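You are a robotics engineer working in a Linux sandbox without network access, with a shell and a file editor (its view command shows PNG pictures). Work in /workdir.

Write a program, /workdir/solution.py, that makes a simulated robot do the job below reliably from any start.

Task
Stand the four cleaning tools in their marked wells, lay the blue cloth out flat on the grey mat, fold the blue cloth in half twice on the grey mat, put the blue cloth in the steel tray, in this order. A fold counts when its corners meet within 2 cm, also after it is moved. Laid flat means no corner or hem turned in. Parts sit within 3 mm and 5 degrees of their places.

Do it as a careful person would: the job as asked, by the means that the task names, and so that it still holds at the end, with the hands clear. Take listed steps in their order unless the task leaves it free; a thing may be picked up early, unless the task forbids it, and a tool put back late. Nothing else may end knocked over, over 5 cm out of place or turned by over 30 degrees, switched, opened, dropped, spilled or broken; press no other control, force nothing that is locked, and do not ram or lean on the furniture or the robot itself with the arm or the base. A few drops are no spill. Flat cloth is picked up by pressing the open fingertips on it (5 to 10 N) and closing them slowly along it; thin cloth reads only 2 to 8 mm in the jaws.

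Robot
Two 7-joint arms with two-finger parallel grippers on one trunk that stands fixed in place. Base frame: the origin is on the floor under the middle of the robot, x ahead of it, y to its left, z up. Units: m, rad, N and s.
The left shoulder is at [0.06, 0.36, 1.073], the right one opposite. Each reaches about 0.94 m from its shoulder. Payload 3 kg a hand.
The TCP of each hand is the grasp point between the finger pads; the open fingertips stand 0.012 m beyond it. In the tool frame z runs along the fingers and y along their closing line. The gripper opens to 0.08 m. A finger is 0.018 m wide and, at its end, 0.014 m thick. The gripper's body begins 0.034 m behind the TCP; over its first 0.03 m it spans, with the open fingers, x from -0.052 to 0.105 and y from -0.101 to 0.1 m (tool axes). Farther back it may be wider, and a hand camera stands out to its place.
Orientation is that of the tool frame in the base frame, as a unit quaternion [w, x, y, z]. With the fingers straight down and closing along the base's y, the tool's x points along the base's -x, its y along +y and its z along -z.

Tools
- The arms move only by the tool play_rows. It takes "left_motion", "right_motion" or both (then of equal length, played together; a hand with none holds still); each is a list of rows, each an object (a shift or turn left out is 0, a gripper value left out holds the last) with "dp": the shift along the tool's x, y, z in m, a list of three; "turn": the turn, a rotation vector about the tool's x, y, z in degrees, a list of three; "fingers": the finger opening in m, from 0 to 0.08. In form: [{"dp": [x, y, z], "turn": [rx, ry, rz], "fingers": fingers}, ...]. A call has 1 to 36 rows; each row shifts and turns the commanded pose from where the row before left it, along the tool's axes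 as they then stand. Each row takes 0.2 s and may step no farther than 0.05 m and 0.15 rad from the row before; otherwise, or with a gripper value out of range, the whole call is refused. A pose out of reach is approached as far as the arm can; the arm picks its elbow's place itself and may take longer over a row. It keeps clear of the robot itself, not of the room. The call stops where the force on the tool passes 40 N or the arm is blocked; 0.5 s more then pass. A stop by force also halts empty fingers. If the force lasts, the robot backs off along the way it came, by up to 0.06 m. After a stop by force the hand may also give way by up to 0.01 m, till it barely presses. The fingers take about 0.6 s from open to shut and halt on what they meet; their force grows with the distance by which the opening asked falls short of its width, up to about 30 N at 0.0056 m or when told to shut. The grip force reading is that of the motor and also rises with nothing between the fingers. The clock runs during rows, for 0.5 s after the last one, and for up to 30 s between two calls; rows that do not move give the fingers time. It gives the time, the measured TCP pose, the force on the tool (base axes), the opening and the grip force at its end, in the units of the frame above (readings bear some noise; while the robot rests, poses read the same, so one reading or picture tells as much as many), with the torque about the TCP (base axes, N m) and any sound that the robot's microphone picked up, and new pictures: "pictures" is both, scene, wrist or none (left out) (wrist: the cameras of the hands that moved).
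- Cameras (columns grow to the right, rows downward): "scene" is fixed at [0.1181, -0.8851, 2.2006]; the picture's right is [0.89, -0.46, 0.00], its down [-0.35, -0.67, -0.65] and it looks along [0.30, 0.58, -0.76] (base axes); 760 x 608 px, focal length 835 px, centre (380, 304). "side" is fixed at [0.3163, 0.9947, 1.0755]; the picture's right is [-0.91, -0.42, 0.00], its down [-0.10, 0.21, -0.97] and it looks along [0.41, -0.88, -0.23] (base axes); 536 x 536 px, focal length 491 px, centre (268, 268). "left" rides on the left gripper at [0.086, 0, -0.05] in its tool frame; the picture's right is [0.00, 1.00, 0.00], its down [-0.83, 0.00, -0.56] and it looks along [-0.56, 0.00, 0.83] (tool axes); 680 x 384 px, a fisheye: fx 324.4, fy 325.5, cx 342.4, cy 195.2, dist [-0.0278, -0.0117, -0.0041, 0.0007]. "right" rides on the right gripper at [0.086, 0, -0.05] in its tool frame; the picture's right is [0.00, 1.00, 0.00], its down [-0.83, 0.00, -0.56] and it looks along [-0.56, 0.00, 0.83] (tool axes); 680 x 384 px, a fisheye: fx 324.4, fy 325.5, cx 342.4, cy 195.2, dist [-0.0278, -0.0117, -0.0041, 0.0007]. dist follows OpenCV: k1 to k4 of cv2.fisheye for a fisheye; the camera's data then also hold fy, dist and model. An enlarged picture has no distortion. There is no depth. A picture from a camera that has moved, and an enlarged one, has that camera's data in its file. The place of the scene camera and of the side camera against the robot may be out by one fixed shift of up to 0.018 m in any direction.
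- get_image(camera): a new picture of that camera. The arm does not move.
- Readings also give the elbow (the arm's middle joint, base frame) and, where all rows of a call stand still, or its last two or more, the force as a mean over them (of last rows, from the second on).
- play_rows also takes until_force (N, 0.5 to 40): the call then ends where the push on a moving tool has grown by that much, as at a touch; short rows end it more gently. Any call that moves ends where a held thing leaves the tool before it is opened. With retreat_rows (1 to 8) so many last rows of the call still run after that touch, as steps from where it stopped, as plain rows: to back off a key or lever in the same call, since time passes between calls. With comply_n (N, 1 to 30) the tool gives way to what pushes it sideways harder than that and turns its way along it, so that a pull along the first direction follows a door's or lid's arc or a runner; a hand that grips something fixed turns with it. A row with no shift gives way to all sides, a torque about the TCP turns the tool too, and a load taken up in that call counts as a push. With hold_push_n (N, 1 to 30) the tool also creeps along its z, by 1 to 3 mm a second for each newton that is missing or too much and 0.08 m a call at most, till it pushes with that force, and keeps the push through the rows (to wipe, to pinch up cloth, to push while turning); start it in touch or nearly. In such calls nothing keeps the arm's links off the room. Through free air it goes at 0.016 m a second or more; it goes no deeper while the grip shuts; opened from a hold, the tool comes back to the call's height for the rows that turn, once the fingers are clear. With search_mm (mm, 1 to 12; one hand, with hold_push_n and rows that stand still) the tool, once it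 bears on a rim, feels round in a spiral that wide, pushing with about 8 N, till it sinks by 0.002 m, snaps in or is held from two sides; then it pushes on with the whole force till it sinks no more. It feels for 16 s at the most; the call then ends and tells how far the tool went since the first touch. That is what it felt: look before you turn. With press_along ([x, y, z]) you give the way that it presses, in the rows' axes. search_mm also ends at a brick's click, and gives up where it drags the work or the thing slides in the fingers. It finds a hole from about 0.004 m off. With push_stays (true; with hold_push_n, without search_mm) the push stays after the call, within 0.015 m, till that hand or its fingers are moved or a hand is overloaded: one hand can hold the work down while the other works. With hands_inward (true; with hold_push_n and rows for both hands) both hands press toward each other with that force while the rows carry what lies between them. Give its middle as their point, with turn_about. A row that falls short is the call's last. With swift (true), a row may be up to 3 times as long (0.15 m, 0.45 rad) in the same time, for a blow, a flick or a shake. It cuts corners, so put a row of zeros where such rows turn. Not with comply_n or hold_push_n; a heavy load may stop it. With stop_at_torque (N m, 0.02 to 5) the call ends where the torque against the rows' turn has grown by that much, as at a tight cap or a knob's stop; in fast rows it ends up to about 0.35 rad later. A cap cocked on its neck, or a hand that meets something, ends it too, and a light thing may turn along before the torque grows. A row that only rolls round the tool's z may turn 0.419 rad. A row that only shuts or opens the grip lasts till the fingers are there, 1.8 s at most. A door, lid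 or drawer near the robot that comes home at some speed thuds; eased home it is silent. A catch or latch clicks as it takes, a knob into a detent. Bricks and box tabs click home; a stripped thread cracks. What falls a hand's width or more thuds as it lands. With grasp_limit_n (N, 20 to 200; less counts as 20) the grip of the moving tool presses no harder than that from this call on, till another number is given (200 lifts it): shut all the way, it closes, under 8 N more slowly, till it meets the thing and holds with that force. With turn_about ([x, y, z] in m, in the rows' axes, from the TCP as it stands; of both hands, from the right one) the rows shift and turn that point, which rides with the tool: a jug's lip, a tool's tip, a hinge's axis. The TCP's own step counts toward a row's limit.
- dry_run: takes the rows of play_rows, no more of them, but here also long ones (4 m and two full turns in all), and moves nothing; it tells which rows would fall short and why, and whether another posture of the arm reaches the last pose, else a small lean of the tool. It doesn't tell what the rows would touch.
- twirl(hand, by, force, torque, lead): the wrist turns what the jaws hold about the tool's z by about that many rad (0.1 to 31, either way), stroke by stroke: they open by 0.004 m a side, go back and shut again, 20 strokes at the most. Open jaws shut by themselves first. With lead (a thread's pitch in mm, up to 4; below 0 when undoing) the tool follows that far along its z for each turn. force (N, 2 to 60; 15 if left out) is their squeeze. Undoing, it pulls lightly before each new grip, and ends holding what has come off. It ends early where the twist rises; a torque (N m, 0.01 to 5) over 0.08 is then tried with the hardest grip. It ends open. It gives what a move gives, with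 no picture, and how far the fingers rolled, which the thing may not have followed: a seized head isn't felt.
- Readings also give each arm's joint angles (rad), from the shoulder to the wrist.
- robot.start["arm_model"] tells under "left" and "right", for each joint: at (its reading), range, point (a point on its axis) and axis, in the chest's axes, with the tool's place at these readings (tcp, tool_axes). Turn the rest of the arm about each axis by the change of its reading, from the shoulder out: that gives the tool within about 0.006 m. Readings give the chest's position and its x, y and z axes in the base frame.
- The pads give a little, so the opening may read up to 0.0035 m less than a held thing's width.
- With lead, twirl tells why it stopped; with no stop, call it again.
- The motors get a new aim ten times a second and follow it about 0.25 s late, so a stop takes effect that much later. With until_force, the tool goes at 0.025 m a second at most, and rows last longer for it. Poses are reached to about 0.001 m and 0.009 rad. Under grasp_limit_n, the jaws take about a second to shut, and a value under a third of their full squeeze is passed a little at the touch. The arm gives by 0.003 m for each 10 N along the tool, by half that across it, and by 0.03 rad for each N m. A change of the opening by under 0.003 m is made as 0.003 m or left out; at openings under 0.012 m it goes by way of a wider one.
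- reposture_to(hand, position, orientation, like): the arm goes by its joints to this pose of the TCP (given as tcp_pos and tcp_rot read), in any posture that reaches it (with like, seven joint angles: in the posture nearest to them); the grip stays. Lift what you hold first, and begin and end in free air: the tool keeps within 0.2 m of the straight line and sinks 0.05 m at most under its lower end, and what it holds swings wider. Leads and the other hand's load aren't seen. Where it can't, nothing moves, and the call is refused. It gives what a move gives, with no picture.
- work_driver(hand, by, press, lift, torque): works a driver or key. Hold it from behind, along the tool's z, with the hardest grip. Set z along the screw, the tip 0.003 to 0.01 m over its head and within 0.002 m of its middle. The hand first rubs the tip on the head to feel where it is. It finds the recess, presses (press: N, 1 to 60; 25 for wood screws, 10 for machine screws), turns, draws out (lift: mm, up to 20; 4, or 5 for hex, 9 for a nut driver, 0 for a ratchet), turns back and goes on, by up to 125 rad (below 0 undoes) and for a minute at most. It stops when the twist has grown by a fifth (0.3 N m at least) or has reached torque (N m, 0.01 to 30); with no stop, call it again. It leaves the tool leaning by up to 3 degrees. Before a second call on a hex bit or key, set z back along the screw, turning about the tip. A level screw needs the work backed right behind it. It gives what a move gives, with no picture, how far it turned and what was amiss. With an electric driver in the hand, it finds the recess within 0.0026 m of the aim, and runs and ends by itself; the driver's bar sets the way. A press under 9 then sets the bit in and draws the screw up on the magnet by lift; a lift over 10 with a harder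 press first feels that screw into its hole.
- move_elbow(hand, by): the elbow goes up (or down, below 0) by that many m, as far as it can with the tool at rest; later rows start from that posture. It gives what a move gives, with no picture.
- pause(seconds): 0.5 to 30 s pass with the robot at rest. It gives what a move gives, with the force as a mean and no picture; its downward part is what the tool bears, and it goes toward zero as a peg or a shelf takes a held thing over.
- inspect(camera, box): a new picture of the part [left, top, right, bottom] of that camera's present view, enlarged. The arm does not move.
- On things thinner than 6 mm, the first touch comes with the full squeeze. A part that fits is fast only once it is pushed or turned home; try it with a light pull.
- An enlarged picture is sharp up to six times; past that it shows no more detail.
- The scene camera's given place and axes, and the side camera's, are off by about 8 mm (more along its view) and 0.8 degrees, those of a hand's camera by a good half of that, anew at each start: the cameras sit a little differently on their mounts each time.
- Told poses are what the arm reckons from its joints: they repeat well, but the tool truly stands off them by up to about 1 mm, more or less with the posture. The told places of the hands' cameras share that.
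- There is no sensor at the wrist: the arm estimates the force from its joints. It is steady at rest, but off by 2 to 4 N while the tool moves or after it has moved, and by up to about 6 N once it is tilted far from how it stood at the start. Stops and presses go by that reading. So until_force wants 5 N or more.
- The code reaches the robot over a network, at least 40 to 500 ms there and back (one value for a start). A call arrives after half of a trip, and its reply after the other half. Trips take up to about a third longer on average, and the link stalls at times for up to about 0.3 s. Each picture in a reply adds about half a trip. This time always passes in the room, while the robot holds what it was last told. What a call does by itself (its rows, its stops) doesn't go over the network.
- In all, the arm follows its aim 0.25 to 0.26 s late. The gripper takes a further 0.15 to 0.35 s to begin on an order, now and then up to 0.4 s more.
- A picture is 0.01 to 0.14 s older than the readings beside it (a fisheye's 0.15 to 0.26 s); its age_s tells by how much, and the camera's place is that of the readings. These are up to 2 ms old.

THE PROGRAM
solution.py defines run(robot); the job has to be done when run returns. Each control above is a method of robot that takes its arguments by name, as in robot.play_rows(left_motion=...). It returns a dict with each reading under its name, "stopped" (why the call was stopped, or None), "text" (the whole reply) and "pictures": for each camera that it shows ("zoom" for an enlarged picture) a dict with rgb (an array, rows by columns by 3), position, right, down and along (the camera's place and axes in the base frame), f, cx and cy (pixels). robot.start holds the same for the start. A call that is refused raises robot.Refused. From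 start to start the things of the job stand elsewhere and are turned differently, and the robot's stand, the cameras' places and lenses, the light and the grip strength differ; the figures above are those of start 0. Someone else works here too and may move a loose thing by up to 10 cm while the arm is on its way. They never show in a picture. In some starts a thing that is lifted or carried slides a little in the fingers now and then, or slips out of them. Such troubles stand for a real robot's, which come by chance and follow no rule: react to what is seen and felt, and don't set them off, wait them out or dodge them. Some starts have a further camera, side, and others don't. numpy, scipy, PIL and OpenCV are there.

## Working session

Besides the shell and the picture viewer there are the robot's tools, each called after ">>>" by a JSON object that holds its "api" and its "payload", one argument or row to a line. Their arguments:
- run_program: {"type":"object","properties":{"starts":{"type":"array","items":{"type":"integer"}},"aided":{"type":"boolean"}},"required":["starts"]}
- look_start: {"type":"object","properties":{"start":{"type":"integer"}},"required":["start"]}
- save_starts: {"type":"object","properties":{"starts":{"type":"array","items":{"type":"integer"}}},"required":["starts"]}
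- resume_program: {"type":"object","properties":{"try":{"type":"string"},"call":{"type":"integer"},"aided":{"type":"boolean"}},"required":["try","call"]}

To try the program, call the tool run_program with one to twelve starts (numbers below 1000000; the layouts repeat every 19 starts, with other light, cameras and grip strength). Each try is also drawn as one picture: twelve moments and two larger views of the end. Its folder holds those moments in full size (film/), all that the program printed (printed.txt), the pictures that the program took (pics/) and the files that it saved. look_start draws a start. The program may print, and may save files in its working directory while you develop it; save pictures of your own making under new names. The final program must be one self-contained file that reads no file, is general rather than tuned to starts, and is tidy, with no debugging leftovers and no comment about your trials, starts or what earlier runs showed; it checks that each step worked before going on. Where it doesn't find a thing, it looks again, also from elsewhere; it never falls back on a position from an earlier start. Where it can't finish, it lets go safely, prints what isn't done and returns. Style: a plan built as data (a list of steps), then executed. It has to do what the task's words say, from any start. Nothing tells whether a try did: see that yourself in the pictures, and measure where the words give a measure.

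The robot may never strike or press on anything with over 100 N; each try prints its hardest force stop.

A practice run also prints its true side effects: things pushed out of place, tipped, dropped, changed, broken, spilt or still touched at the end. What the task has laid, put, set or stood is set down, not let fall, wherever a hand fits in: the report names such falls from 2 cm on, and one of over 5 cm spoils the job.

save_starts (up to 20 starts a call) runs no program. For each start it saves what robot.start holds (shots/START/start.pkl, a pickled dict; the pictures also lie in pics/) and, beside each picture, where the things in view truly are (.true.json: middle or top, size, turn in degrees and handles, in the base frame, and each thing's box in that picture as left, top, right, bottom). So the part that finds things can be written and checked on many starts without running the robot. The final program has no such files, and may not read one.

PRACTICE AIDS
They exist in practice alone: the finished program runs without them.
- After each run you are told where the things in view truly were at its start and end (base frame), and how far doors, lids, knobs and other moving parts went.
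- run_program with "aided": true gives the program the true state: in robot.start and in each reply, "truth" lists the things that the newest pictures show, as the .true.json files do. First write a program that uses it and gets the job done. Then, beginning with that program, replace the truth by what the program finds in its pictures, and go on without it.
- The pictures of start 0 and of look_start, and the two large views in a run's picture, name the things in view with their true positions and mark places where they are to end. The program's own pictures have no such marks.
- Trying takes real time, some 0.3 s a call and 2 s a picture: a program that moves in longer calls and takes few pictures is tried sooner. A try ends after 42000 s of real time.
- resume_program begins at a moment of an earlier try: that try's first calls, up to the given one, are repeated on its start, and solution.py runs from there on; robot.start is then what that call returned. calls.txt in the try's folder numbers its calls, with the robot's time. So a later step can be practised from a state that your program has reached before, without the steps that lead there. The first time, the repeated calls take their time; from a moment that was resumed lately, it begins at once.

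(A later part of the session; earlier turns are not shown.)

View /tmp/a.png

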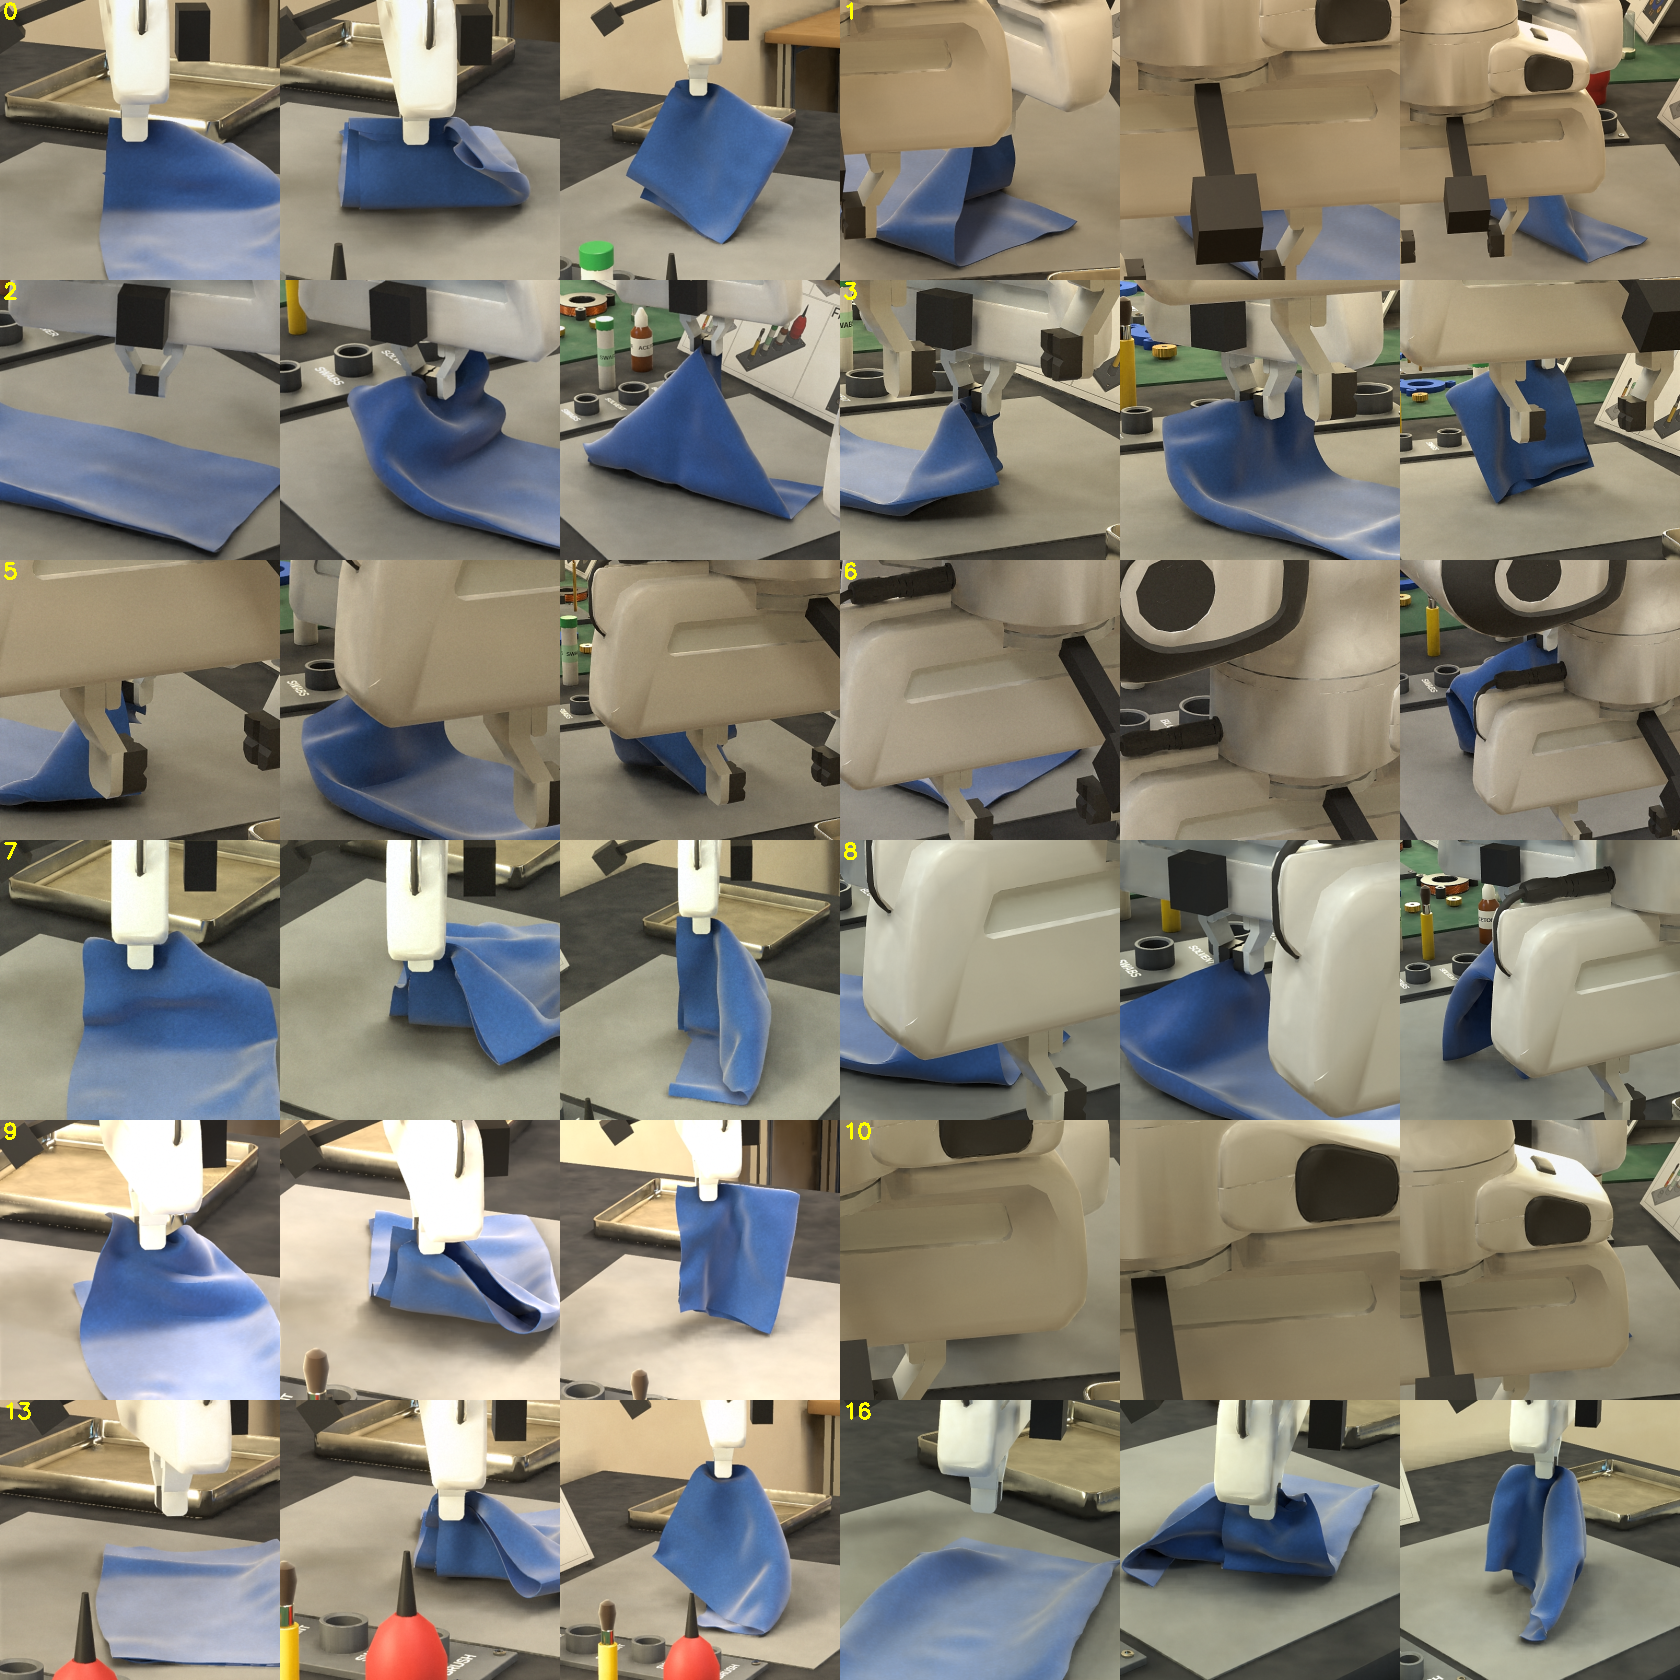

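```bash
cd /workdir; ls; ls runs | tail -30; wc dev/*; cat dev/base.py
```

```text
dev
pics
runs
shots
solution.py
start0
010_start8
010_start9
011_start0
011_start1
011_start3
011_start9
012_start0
012_start1
012_start10
012_start12
012_start2
012_start3
012_start4
012_start5
012_start6
012_start7
012_start8
012_start9
013_start0
013_start1
013_start10
013_start13
013_start16
013_start2
013_start3
013_start5
013_start6
013_start7
013_start8
013_start9
    139     572    7265 dev/base.py
    134     469    7689 dev/base2.py
      7      23     504 dev/crop.py
     12      44     701 dev/m.py
   1859   10657  554225 dev/m0.jpg
   2144   12489  641339 dev/m1.jpg
   2006   11912  614318 dev/m2.jpg
    850    2674  144416 dev/m3.jpg
     11      37     680 dev/mont.py
   1356    7182  349279 dev/o.jpg
   1953   11002  533829 dev/o2.jpg
     12      66     803 dev/sumr.py
     12      94     971 dev/tr.py
      7      28     597 dev/zm.py
  10502   57249 2856616 total
import numpy as np, cv2, pickle
from scipy.spatial.transform import Rotation as Rot
def quat2R(q): return Rot.from_quat([q[1],q[2],q[3],q[0]]).as_matrix()
DOWN=np.diag([-1.,1,-1])
def ori(yaw=0,pitch=0,roll=0):
    return Rot.from_euler('z',yaw,degrees=True).as_matrix()@DOWN@Rot.from_euler('y',pitch,degrees=True).as_matrix()@Rot.from_euler('x',roll,degrees=True).as_matrix()
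class Bot:
    def __init__(s,robot): s.r=robot; s.last=robot.start
    def pose(s,h): return np.array(s.last[h+'_tcp_pos']),quat2R(s.last[h+'_tcp_rot'])
    def rows(s,p,R,p1,R1,n,f=None):
        rv=Rot.from_matrix(R.T@R1).as_rotvec()/n; out=[]
        for i in range(n):
            row={'dp':(R.T@((p1-p)/n)).tolist(),'turn':np.degrees(rv).tolist()}
            if f is not None: row['fingers']=f
            out.append(row); R=R@Rot.from_rotvec(rv).as_matrix()
        return out
    def go(s,step=0.04,pictures='none',kw={},**t):
        n=1;P={}
        for h,v in t.items():
            p,R=s.pose(h); p1=np.array(v[0],float) if v[0] is not None else p; R1=v[1] if v[1] is not None else R
            n=max(n,int(np.ceil(np.linalg.norm(p1-p)/step)),int(np.ceil(Rot.from_matrix(R.T@R1).magnitude()/0.13))); P[h]=(p,R,p1,R1,v[2] if len(v)>2 else None)
        rows={h:s.rows(*v[:4],n,v[4]) for h,v in P.items()}
        for k in range(0,n,36):
            a={h+'_motion':r[k:k+36] for h,r in rows.items()}
            s.last=s.r.play_rows(**a,pictures=pictures if k+36>=n else 'none',**kw)
            if s.last['stopped']: print('stopped',s.last['stopped']); break
        return s.last
import time
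T0=time.time()
def tr(r): return {t['name']:t for t in r['truth']}
def st(r,tag,hs=('left','right')):
    s=f"[{time.time()-T0:.0f}s t={r.get('time_s')}] {tag}:"
    for h in hs: s+=f" {h[0]} p{r[h+'_tcp_pos']} F{r[h+'_force']} o{r[h+'_opening']} g{r[h+'_grasp_force']}"
    if r['stopped']: s+=' STOP '+str(r['stopped'])
    print(s)
    extra=[l for l in r['text'].split('\n') if not l.startswith(('time_s','left_','right_','chest','left joints','right joints'))]
    if extra: print('    ',extra)
    if 'truth' in r:
        for t in r['truth']:
            if t['name']=='blue cloth': print('     cloth',t['own_corners'],t['lies_open'],t['top_z'])
def play(b,pictures='none',**kw):
    b.last=b.r.play_rows(pictures=pictures,**kw); return b.last
def zoom(b,cam,P,size):
    c=b.r.start['pictures'][cam] if cam in b.r.start.get('pictures',{}) else CAMS.get(cam)
    if c is None: c=CAMS[cam]=b.r.get_image(camera=cam)['pictures'][cam]
    d=np.array(P)-c['position']; z=d@c['along']; u=c['cx']+c['f']*(d@c['right'])/z; v=c['cy']+c['f']*(d@c['down'])/z; r=c['f']*size/z/2
    H,W=c['rgb'].shape[:2]
    return b.r.inspect(camera=cam,box=[int(max(0,u-r)),int(max(0,v-r)),int(min(W,u+r)),int(min(H,v+r))])
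CAMS={}
def ori2(yaw=0,lean=0,az=0):
    """yaw about vertical; fingers then lean by `lean` degrees toward azimuth az"""
    a=np.radians(az); ax=np.array([np.sin(a),-np.cos(a),0])
    return Rot.from_rotvec(ax*np.radians(lean)).as_matrix()@ori(yaw)
def path(b,ways,ns,pictures='none',**kw):
    """ways: {hand:[(p,R[,f]),...]}, ns rows per segment"""
    rows={}
    for h,W in ways.items():
        p,R=b.pose(h); rows[h]=[]
        for w,n in zip(W,ns):
            p1=np.array(w[0],float); R1=w[1] if w[1] is not None else R
            rows[h]+=b.rows(p,R,p1,R1,n,w[2] if len(w)>2 else None); p,R=p1,R1
    N=sum(ns)
    for k in range(0,N,36):
        b.last=b.r.play_rows(**{h+'_motion':r[k:k+36] for h,r in rows.items()},pictures=pictures if k+36>=N else 'none',**kw)
        if b.last['stopped']: break
    return b.last
def both(hs,rows): return {h+'_motion':rows for h in hs}
def closing(w,step=0.004):
    fs=list(np.arange(w-step,0.004,-step))+[0,0,0,0]
    return [{'fingers':float(f),'dp':[0.00002*(-1)**i,0,0]} for i,f in enumerate(fs)]
LR=('left','right')
V=lambda *a: np.array(a,float)

LAYOUT={(0.562, 0.526): 0, (0.792, 0.562): 1, (0.591, 0.404): 2, (0.575, 0.518): 3, (0.569, 0.405): 4, (0.397, 0.436): 5, (0.578, 0.46): 6, (0.524, 0.376): 7, (0.487, 0.431): 8, (0.561, 0.563): 9, (0.597, 0.4): 10, (0.499, 0.408): 11, (0.453, 0.434): 12, (0.578, 0.412): 13, (0.789, 0.495): 14, (0.574, 0.466): 15, (0.798, 0.401): 16, (0.543, 0.456): 17, (0.717, 0.352): 18}

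import builtins
def print(*a):
    with open('log.txt','a') as f: builtins.print(*a,file=f)
def layout(robot): return LAYOUT.get(tuple(tr(robot.start)['dust blower']['centre'][:2]))
Z=V(0,0,1)
def corners(b):
    for t in b.last['truth']:
        if t['name']=='blue cloth':
            C=np.array(t['own_corners']); C[:,2]=0; return C
def matc(robot):
    T=tr(robot.start); m=np.array(T['grey mat'].get('top') or T['grey mat']['centre']); m[2]=0; return m
def unit(v): return v/np.linalg.norm(v)
SH={'left':V(0.06,0.36,1.073),'right':V(0.06,-0.36,1.073)}
def wrist(h,p,R):
    z=R[:,2]; q=p-0.207*z-SH[h]; a=q@z; return np.hypot(a,np.linalg.norm(q-a*z)-0.088)
def reach(h,p,yaw,lim=0.70):
    d=p-SH[h]; az=np.degrees(np.arctan2(d[1],d[0]))
    for l in range(0,50,2):
        R=ori2(yaw,l,az)
        if wrist(h,p,R)<lim: break
    return R
def yawof(v): return np.degrees(np.arctan2(v[1],v[0]))
def drive(b,rows,pictures='none',**kw):
    N=len(next(iter(rows.values()))); k=0
    import re
    while k<N:
        r=play(b,pictures if k+36>=N else 'none',**{h+'_motion':x[k:k+36] for h,x in rows.items()},**kw)
        if r['stopped']:
            st(r,'  stop'); mm=re.search(r'row (\d+)',r['stopped']); k+=int(mm.group(1)) if mm else 36
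        else: k+=36
    return b.last
def pinch(b,G,w,mode,push=7,pics='wrist'):
    hs=list(G)
    st(b.go(**{h:(G[h][0]+0.759*Z,G[h][1],w) for h in hs}),'near',hs)
    st(play(b,**both(hs,[{}]*4),hold_push_n=push,pictures=pics),'press',hs)
    if mode=='step': rows=closing(w)
    elif mode=='pure': rows=[{'fingers':float(f)} for f in (w*0.75,w*0.5,w*0.25,0)]
    else: rows=[{'fingers':0.0},{},{}]
    st(drive(b,{h:rows for h in hs},pics,hold_push_n=push,**({'grasp_limit_n':30} if mode=='limit' else {})),'close',hs)
def path2(b,ways,ns,pictures='none',**kw):
    rows={}
    for h,W in ways.items():
        p,R=b.pose(h); rows[h]=[]
        for w,n in zip(W,ns):
            p1=np.array(w[0],float); R1=w[1] if w[1] is not None else R
            rows[h]+=b.rows(p,R,p1,R1,n,w[2] if len(w)>2 else None); p,R=p1,R1
    return drive(b,rows,pictures,**kw)
def pinch2(b,site,w,tail,push,pics='wrist',tries=3,step=0.004):
    """site(h)-> hem point, inward n, R"""
    todo=list(site(None)); G={}
    for t in range(tries):
        for h in todo:
            p,n,R=site(h); G[h]=(p+(tail+w/2)*n,R)
        b.go(**{h:(G[h][0]+0.775*Z,G[h][1],w) for h in todo})
        b.go(**{h:(G[h][0]+0.757*Z,G[h][1],w) for h in todo},step=0.01)
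        for k in range(3):
            play(b,**both(todo,[{}]*4),hold_push_n=push)
            if min(b.last[h+'_force'][2] for h in todo)>push-2: break
        st(b.last,'press',todo)
        st(drive(b,{h:closing(w,step) for h in todo},pics,hold_push_n=push),'close',todo)
        print('PINCH',t,w,tail,push,{h:b.last[h+'_opening'] for h in todo})
        todo=[h for h in todo if b.last[h+'_opening']<0.0008]
        if not todo: return G
        b.go(**{h:(G[h][0]+0.775*Z,G[h][1],w) for h in todo},step=0.01)
```

```bash
cd /workdir; cat dev/base2.py; tail -n +$(( $(cat dev/base.py dev/base2.py | wc -l) + 1 )) solution.py
```

```text
def cl(b): return [t for t in b.last['truth'] if t['name']=='blue cloth'][0]
def gaps(b,tag):
    C=np.array(cl(b)['own_corners']); d=lambda i,j:(round(1000*np.linalg.norm((C[i]-C[j])[:2])),round(1000*np.linalg.norm(C[i]-C[j])))
    print('GAPS',tag,'01',d(0,1),'32',d(3,2),'max',max(d(i,j)[0] for i in range(4) for j in range(i)),max(d(i,j)[1] for i in range(4) for j in range(i)),'z',C[:,2].tolist(),'open',cl(b)['lies_open'],'top',cl(b)['top_z'],cl(b)['corners'])
def layflat(b,w=0.04,tail=-0.003,push=8,inset=0.014):
    robot=b.r; C=corners(b); m=matc(robot)
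    e=unit(C[3]-C[0]); n=np.array([e[1],-e[0],0]); yaw=yawof(e)-90
    Rr=ori(yaw+90); Rl=ori(yaw-90)
    q,d=C[2]+0.02*n,0.07*n
    b.go(right=(q+0.9*Z,Rr,0.0),left=(V(m[0]-0.2,m[1],1.0),Rl,w))
    b.go(right=(q+0.758*Z,Rr))
    play(b,right_motion=[{}]*4,hold_push_n=5)
    drive(b,{'right':[{'dp':(Rr.T@d/7).tolist()}]*7},hold_push_n=5)
    b.go(right=(q+d+0.81*Z,Rr,w),step=0.02)
    def site(h):
        if h is None: return LR
        C=corners(b); e=unit(C[3]-C[0]); n=np.array([e[1],-e[0],0]); s=1 if h=='left' else -1
        return C[3 if s>0 else 0]-s*(0.014 if h=='left' else inset)*e,n,ori(yawof(e)-90-90*s)
    b.go(**{h:(site(h)[0]+0.82*Z,site(h)[2]) for h in LR})
    G=pinch2(b,site,w,tail,push,pics='none' if 0 else 'wrist')
    if not G: return
    pr,pl=G['right'][0],G['left'][0]
    d=np.linalg.norm(pr-pl)/2; y=m[1]-0.02
    path2(b,{'right':[(pr+0.8*Z,Rr),(pr+0.03*n+1.04*Z,Rr)],'left':[(pl+0.8*Z,Rl),(pl+0.03*n+1.04*Z,Rl)]},[3,9])
    if min(b.last[h+'_opening'] for h in LR)<0.0005: return
    Rr=ori(90);Rl=ori(-90); used=w+tail
    x=m[0]+0.115; x1=m[0]-0.17+used; z0=0.754+0.265-used
    W={'right':[],'left':[]}
    for (xx,zz) in [(m[0]-0.1,1.04),(x,z0+0.035),(x,z0),(x-0.08,z0-0.07),(x-0.16,z0-0.145),(x1+0.025,0.782),(x1,0.759)]:
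        for h,s in(('right',-1),('left',1)):
            p=V(xx,y+s*d,zz); W[h].append((p,reach(h,p,-90*s)))
    path2(b,W,[9,8,1,4,4,4,3])
    Rs={'right':Rr,'left':Rl}
    play(b,**both(LR,[{}]*4),hold_push_n=5); k=int(w/0.005)
    drive(b,{h:[{'dp':(Rs[h].T@V(-0.003,0,0)).tolist(),'fingers':0.005*(i+1)} for i in range(k)]+[{}] for h in LR},hold_push_n=5)
    st(path2(b,{h:[(b.pose(h)[0]+0.03*Z,None),(b.pose(h)[0]+0.15*Z,None)] for h in LR},[2,3],'wrist'),'FLAT')
    return True
def release(b,hs,u,mode):
    """u: direction of the lay"""
    if mode=='iron':
        play(b,**both(hs,[{}]*4),hold_push_n=5)
        drive(b,{h:[{'dp':(b.pose(h)[1].T@(0.003*u)).tolist(),'fingers':0.005*(i+1)} for i in range(8)]+[{}] for h in hs},hold_push_n=5)
    elif mode=='push':
        drive(b,{h:[{'fingers':0.05}] for h in hs})
        path2(b,{h:[(b.pose(h)[0]+0.004*Z,None),(b.pose(h)[0]+0.004*Z+0.045*u,None)] for h in hs},[1,4])
    else: drive(b,{h:[{'fingers':0.04}] for h in hs})
    return path2(b,{h:[(b.pose(h)[0]+0.03*Z,None),(b.pose(h)[0]+0.17*Z,None)] for h in hs},[2,4],'wrist')
X=V(1,0,0);Y=V(0,1,0)
def peek(b,P,size=0.36):
    if 'side' in b.r.start.get('pictures',{}): zoom(b,'side',P,size)
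def laypath(L,ramp=0.06):
    """(distance before the end, fingertip height) pairs, rows"""
    return [(L+ramp,L+0.012),(L,L-0.012),(0.03,0.028),(0.0,0.004)],[5,7,3]
def dirv(a): return V(np.cos(np.radians(a)),np.sin(np.radians(a)),0)
def fold1(b,m,d2,mode,w=0.04,inset=0.016):
    def site(h):
        if h is None: return LR
        C=corners(b); e=unit(C[2]-C[1]); n=np.array([e[1],-e[0],0]); s=1 if h=='left' else -1
        p=(C[2] if s>0 else C[1])-0.138*n-s*inset*e
        return p,n,reach(h,p+0.755*Z,yawof(e)-90-90*s,0.708)
    b.go(**{h:(site(h)[0]+0.82*Z,site(h)[2]) for h in LR})
    G=pinch2(b,site,w,-w/2,8)
    if not G: return
    d=np.linalg.norm(G['left'][0]-G['right'][0])/2+0.001
    st(path2(b,{h:[(G[h][0]+0.79*Z,None),(G[h][0]+0.89*Z,None)] for h in LR},[3,6],'wrist'),'hang')
    if min(b.last[h+'_opening'] for h in LR)<0.0005: return
    u=dirv(d2); v=dirv(d2+90); Lh=0.138-w/2
    S=m+V(-0.178+0.138*abs(v[0])+0.069*u[0],-0.173+0.138*v[1]+0.069*u[1],0); E=S-0.049*u
    W={h:[] for h in LR}
    def add(c,a,z):
        for h,s in(('right',-1),('left',1)):
            p=c+s*d*dirv(a+90)+z*Z; W[h].append((p,reach(h,p,a-90*s,0.708)))
    pts,ns=laypath(Lh,0.03)
    if mode=='straight':
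        for back,hh in pts: add(E+back*u,d2,0.7548+hh)
        ns=[10]+ns
    else:
        piv=E-d*v; a0=10; E0=piv+d*dirv(a0+90)+0.01*X
        for back,hh in pts: add(E0+back*dirv(a0),a0,0.7548+hh)
        for k in (1,2,3):
            a=a0+(d2-a0)*k/3; add(piv+d*dirv(a+90)+0.01*X*(1-k/3),a,0.759)
        ns=[10]+ns+[3,3,3]
    st(path2(b,W,ns),'laid1')
    release(b,LR,-u,'push'); gaps(b,'FOLD1'); peek(b,S+0.76*Z)
    return True
def fold2(b,m,leans,w,il,ir,rel,push=8):
    C=corners(b); A=(C[0]+C[1])/2; B=(C[2]+C[3])/2; v=unit(B-A); u=np.array([v[1],-v[0],0]); d2=yawof(u); M=(A+B)/2
    P={'right':(M-(0.138-ir)*u,ori2(d2,leans[0],d2)),'left':(M-il*u,ori2(d2-180,leans[1],d2+180))}
    b.go(right=(P['right'][0]+0.88*Z-0.06*u-0.05*Y,P['right'][1]),left=(P['left'][0]+0.88*Z+0.12*Y,P['left'][1]))
    b.go(**{h:(P[h][0]+0.82*Z,P[h][1]) for h in LR})
    G=pinch2(b,lambda h: LR if h is None else (P[h][0],v,P[h][1]),w,-w/2,push)
    if not G: return
    st(path2(b,{h:[(G[h][0]+0.79*Z,None),(G[h][0]+0.895*Z,None)] for h in LR},[3,6],'wrist'),'hang2'); peek(b,M+0.82*Z,0.3)
    Q=m+V(-0.07,-0.06,0); E=Q-(0.069-w/2)*v; g=np.linalg.norm(P['left'][0]-P['right'][0])/2
    pts,ns=laypath(0.138-w/2,0.05)
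    W={h:[(E+s*g*u+back*v+(0.757+hh)*Z,P[h][1]) for back,hh in pts] for h,s in(('right',-1),('left',1))}
    st(path2(b,W,[6]+ns,'wrist'),'laid2')
    release(b,LR,-v,rel); gaps(b,'FOLD2'); peek(b,Q+0.76*Z,0.25)
    return Q,u,v
def totray(b,m,Q,u,v,w,tail,off,mode):
    d2=yawof(u); T=m+V(0.145,-0.325,0); h='right'
    x=min(T[0],max(T[0]-0.03,0.84)); ye=T[1]-0.05
    lean=next(l for l in range(0,40,2) if wrist(h,V(x,ye,0.762),ori2(180,l,0))<0.708)
    P=Q-0.069*v+off*u; R=ori2(d2+180,lean,d2)
    b.go(left=(Q+V(-0.05,0.3,0.98),ori(-90)),right=(P+0.9*Z-0.05*u,ori(d2+90)))
    b.go(right=(P+0.85*Z,R),pictures='wrist')
    G=pinch2(b,lambda k: [h] if k is None else (P,v,R),w,tail,8)
    if not G: return
    P=G[h][0]; Lh=0.138-(w+tail)+0.004
    st(path2(b,{h:[(P+0.79*Z+0.005*v,None),(P+0.915*Z+0.06*v,None)]},[3,6],'wrist'),'hang3',[h]); peek(b,P+0.82*Z+0.06*v,0.3)
    W=[]
    prof=[(0.2,Lh+0.04),(0.15,Lh+0.03),(Lh+0.025,Lh+0.005),(Lh,Lh-0.012),(0.03,0.028),(0,0.005)] if mode=='hang' else [(0.22,Lh+0.01),(0.17,Lh-0.03),(0.12,0.07),(0.07,0.05),(0.03,0.028),(0,0.005)]
    for back,hh in prof:
        p=V(x+off,ye+back,0.758+hh)
        l=next((l for l in range(lean,50,2) if wrist(h,p,ori2(180,l,0))<0.712),48); W.append((p,ori2(180,l,0)))
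    st(path2(b,{h:W},[8,2,2,3,6,3],'wrist'),'laid3',[h])
    release(b,[h],-Y,'free'); gaps(b,'TRAY'); peek(b,T+0.76*Z,0.3)
def C3(b): return np.array(cl(b)['own_corners'])
def mm(v): return np.round(np.asarray(v)*1000).astype(int).tolist()
def scoop(b,S,w,tail,shift,push,pics='wrist'):
    """S: {hand:(edge point, inward n, R)}"""
    hs=list(S); G={h:S[h][0]+(tail+w/2)*S[h][1] for h in hs}
    b.go(**{h:(G[h]+0.785*Z,S[h][2],w) for h in hs})
    b.go(**{h:(G[h]+0.758*Z,S[h][2],w) for h in hs},step=0.01)
    for k in range(4):
        play(b,**both(hs,[{}]*4),hold_push_n=push)
        if min(b.last[h+'_force'][2] for h in hs)>push-2: break
    rows={}
    for h in hs:
        rows[h]=[]; f0=w
        for i,f in enumerate(list(np.arange(w-0.004,0.004,-0.004))+[0,0,0,0]):
            d=(f0-f)*shift*S[h][1]+0.00002*(-1)**i*S[h][1]; f0=f
            rows[h].append({'fingers':float(f),'dp':(S[h][2].T@d).tolist()})
    return drive(b,rows,pics,hold_push_n=push)
def run(robot):
    b=Bot(robot); L=layout(robot); m=matc(robot)
    # scoop: inset,w,tail,shift,push,roll
    var={0:((.016,.04,-.005,.5,8,0),(.04,.04,-.005,.5,8,2.5),(.04,16)),
         1:((.016,.04,-.005,0,8,0),(.04,.04,-.005,0,8,2.5),(.04,25)),
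         2:((.016,.03,-.005,.5,8,2.5),(.04,.03,-.005,.5,8,0),(.04,4)),
         3:((.016,.04,-.005,.5,8,2.5),(.04,.04,-.005,.5,8,0),(.06,8)),
         5:((.016,.04,-.005,0,16,0),(.04,.04,-.005,.5,16,0),(.06,16)),
         6:((.016,.05,-.005,.5,8,2),(.04,.05,-.005,.5,8,0),(.05,25)),
         7:((.04,.04,-.005,.5,8,2.5),(.016,.04,-.005,.5,8,0),(.04,25)),
         8:((.04,.03,-.005,.5,8,2.5),(.016,.03,-.005,.5,8,0),(.04,16)),
         9:((.04,.04,-.005,.5,5,4),(.016,.04,-.005,.5,5,4),(.05,4)),
         10:((.04,.05,-.005,0,8,0),(.016,.05,-.005,0,8,2),(.075,8)),
         13:((.04,.04,-.005,.5,16,2.5),(.016,.04,-.005,.5,16,2.5),(.05,16)),
         16:((.03,.026,-.004,.5,8,3),(.03,.034,-.004,.5,8,3),(.034,20))}[L]; print('var',var)
    if not layflat(b): return
    if not fold1(b,m,30,'pivot'): return
    h='left'
    b.go(right=(V(m[0]-0.15,m[1]-0.5,0.95),ori(90)),left=(m+0.9*Z+0.05*Y-0.05*X,ori(-60)))
    C=corners(b); A=(C[0]+C[1])/2; B=(C[2]+C[3])/2; v=unit(B-A); u=np.array([v[1],-v[0],0]); d2=yawof(u)
    for (ins,w,tail,shift,push,roll),ij,n in zip(var[:2],([0,1],[3,2]),(v,-v)):
        C=C3(b); P=C[ij][np.argmin(C[ij]@n)]*V(1,1,0)-ins*u
        R=ori2(d2-180,roll,yawof(n))
        b.go(left=(P+0.84*Z,R,w))
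        scoop(b,{h:(P,n,R)},w,tail,shift,push); o=b.last[h+'_opening']; C1=C3(b); p=b.pose(h)[0]
        path2(b,{h:[(p+0.03*Z+0.02*n,None),(p+0.06*Z+0.045*n,None)]},[2,2],'wrist'); C2=C3(b); q=b.pose(h)[0]; peek(b,q-0.02*Z,0.2)
        print('SCOOP',(ins,w,tail,shift,push,roll),'o',o,b.last[h+'_opening'],'moved(bot,top)',mm((C1-C)[ij]@n),'z lifted',mm(C2[ij,2]-q[2]),'gap',mm(np.linalg.norm(C2[ij[0]]-C2[ij[1]])),end='') if 0 else None
        s=f"SCOOP {(ins,w,tail,shift,push,roll)} o {o} {b.last[h+'_opening']} moved {mm((C1-C)[ij]@n)} zrel {mm(C2[ij,2]-q[2])} gap {mm(np.linalg.norm(C2[ij[0]]-C2[ij[1]]))}"
        path2(b,{h:[(p+0.025*Z+0.015*n,None),(p+0.003*Z-0.004*n,None)]},[2,3])
        release(b,[h],-n,'free'); C2=C3(b)
        print(s,'after',mm((C2-C)[ij]@n),'z',mm(C2[ij,2]-0.743))
    w,push=var[2]; C=C3(b); M=(C.mean(0))*V(1,1,0)-0.018*u; R=ori(d2-180)
    b.go(left=(M+0.84*Z,R,w))
    scoop(b,{h:(M,v,R)},w,-w/2,0,push); C1=C3(b); o=b.last[h+'_opening']; F=b.last[h+'_force'][2]
    path2(b,{h:[(M+0.79*Z,None),(M+0.9*Z,None)]},[2,4],'wrist'); peek(b,M+0.82*Z,0.3)
    print('CENTRE',var[2],'F',F,'o',o,'moved bot',mm((C1-C)[[0,3]]@v),'top',mm((C1-C)[[1,2]]@v),'z bot',mm(C3(b)[[0,3],2]-0.743),'top',mm(C3(b)[[1,2],2]-0.743))
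```

View /workdir/start0/pics/000_scene.png

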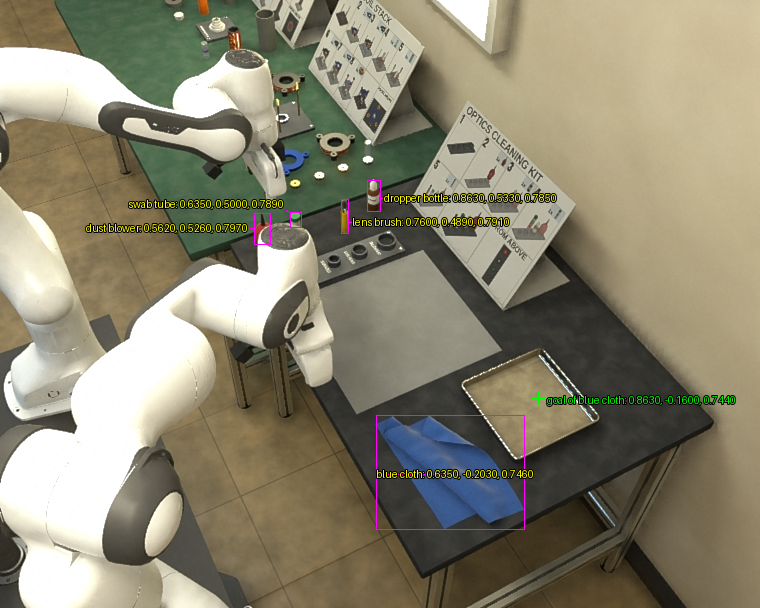

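```bash
cd /workdir; ls runs/013_start3 runs/013_start3/pics | head -80; cat runs/013_start3/log.txt | cut -c1-260 | tail -30; cat runs/013_start3/printed.txt | tail -20; cat shots/0/pics/*scene*.true.json | head -c 5000
```

```text
runs/013_start3:
calls.txt
film
film.png
log.txt
pics
printed.txt
solution.py

runs/013_start3/pics:
000_left.json
000_left.png
000_right.json
000_right.png
000_scene.json
000_scene.png
000_side.json
000_side.png
012_left.json
012_left.png
012_right.json
012_right.png
019_left.json
019_left.png
019_right.json
019_right.png
026_left.json
026_left.png
026_right.json
026_right.png
027_left.json
027_left.png
027_right.json
027_right.png
033_left.json
033_left.png
033_right.json
033_right.png
035_zoom.json
035_zoom.png
042_left.json
042_left.png
044_left.json
044_left.png
045_zoom.json
045_zoom.png
049_left.json
049_left.png
055_left.json
055_left.png
057_left.json
057_left.png
058_zoom.json
058_zoom.png
061_left.json
061_left.png
068_left.json
068_left.png
070_left.json
070_left.png
071_zoom.json
071_zoom.png
var ((0.016, 0.04, -0.005, 0.5, 8, 2.5), (0.04, 0.04, -0.005, 0.5, 8, 0), (0.06, 8))
[73s t=17.6] press: l p[0.571, -0.045, 0.7532] F[0.1, -1.0, 6.8] o0.0399 g0.1 r p[0.535, -0.2748, 0.7531] F[-2.1, -2.7, 8.1] o0.0399 g0.0
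     cloth [[0.515, -0.286, 0.741], [0.655, -0.356, 0.741], [0.678, -0.118, 0.741], [0.557, -0.028, 0.741]] 0.66 0.773
[158s t=26.6] close: l p[0.5713, -0.045, 0.7532] F[0.2, 0.3, 9.2] o0.002 g19.3 r p[0.5353, -0.2743, 0.7535] F[-1.4, -1.4, 7.5] o0.002 g28.8
     cloth [[0.522, -0.285, 0.74], [0.655, -0.356, 0.741], [0.679, -0.115, 0.741], [0.573, -0.031, 0.741]] 0.66 0.772
PINCH 0 0.04 -0.003 8 {'left': 0.002, 'right': 0.002}
[269s t=42.4] FLAT: l p[0.563, 0.2615, 0.903] F[0.9, 0.4, -0.8] o0.0403 g0.0 r p[0.5611, 0.0263, 0.9026] F[0.1, -1.0, 1.0] o0.0403 g0.1
     cloth [[0.531, 0.011, 0.743], [0.798, -0.016, 0.743], [0.83, 0.257, 0.743], [0.565, 0.28, 0.743]] 0.98 0.753
[292s t=47.9] press: l p[0.6923, 0.2567, 0.7554] F[0.9, -0.9, 6.6] o0.0396 g0.0 r p[0.6635, 0.0159, 0.7554] F[-0.3, -1.3, 9.2] o0.0403 g0.2
     cloth [[0.532, 0.011, 0.743], [0.798, -0.016, 0.743], [0.83, 0.257, 0.743], [0.566, 0.281, 0.743]] 0.97 0.753
[332s t=52.9] close: l p[0.692, 0.2571, 0.7554] F[0.7, -0.8, 7.0] o0.002 g31.1 r p[0.6636, 0.0161, 0.7554] F[0.4, -1.2, 7.3] o0.002 g36.7
     cloth [[0.547, 0.009, 0.743], [0.78, -0.016, 0.743], [0.814, 0.26, 0.743], [0.582, 0.284, 0.743]] 0.87 0.766
PINCH 0 0.04 -0.02 8 {'left': 0.002, 'right': 0.002}
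[356s t=55.5] hang: l p[0.69, 0.258, 0.8855] F[0.7, -0.5, 0.1] o0.002 g31.0 r p[0.662, 0.0163, 0.8857] F[-0.4, 0.3, -0.7] o0.002 g36.2
     cloth [[0.67, -0.004, 0.751], [0.673, -0.003, 0.753], [0.705, 0.268, 0.749], [0.694, 0.27, 0.755]] 0.12 0.886
[425s t=63.1] laid1: l p[0.5653, 0.2284, 0.7593] F[0.5, -0.2, 0.3] o0.002 g31.2 r p[0.6881, 0.0154, 0.7589] F[0.5, -1.0, 0.1] o0.002 g36.1
     cloth [[0.803, 0.061, 0.743], [0.801, 0.058, 0.745], [0.666, 0.298, 0.762], [0.651, 0.289, 0.758]] 0.51 0.762
GAPS FOLD1 01 (4, 4) 32 (17, 18) max 275 275 z [0.743, 0.745, 0.761, 0.759] open 0.52 top 0.761 [[0.547, 0.236, 0.752], [0.685, -0.004, 0.748], [0.803, 0.061, 0.743], [0.667, 0.298, 0.761]]
SCOOP (0.016, 0.04, -0.005, 0.5, 8, 2.5) o 0.0023 0.0023 moved [30, 34] zrel [-5, -10] gap 5 after [14, 8] z [7, 0]
SCOOP (0.04, 0.04, -0.005, 0.5, 8, 0) o 0.004 0.0036 moved [15, 17] zrel [-8, 9] gap 23 after [6, 6] z [1, 0]
CENTRE (0.06, 8) F 8.4 o 0.0083 moved bot [24, -23] top [23, -33] z bot [29, 23] top [35, 44]
{"time_s": 0.0, "things": [{"name": "dust blower", "centre": [0.562, 0.526, 0.797], "size": [0.047, 0.047, 0.115], "yaw": 94.0, "tilt": 0, "foot_top_z": [0.74, 0.855], "box": [254, 213, 270, 244]}, {"name": "dropper bottle", "centre": [0.863, 0.533, 0.785], "size": [0.03, 0.03, 0.09], "yaw": 16.0, "tilt": 0, "foot_top_z": [0.74, 0.83], "box": [367, 180, 380, 211]}, {"name": "swab tube", "centre": [0.635, 0.5, 0.789], "size": [0.024, 0.024, 0.098], "yaw": -106.0, "tilt": 0, "foot_top_z": [0.74, 0.838], "box": [290, 212, 301, 227]}, {"name": "lens brush", "centre": [0.76, 0.489, 0.791], "size": [0.016, 0.016, 0.103], "yaw": -67.0, "tilt": 0, "foot_top_z": [0.74, 0.843], "box": [341, 199, 348, 233]}, {"name": "blue cloth", "centre": [0.635, -0.203, 0.746], "corners": [[0.561, -0.05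, 0.741], [0.568, -0.313, 0.741], [0.723, -0.351, 0.741], [0.667, -0.087, 0.748]], "top_z": 0.763, "own_corners": [[0.568, -0.313, 0.741], [0.723, -0.351, 0.741], [0.626, -0.121, 0.749], [0.561, -0.05, 0.741]], "lies_open": 0.51, "box": [376, 415, 524, 529]}, {"name": "grey mat", "top": [0.718, 0.165, 0.742], "size": [0.35, 0.36], "yaw": -90.0}, {"name": "steel tray", "top": [0.863, -0.16, 0.744], "size": [0.204, 0.204], "yaw": -90.0}]}
```

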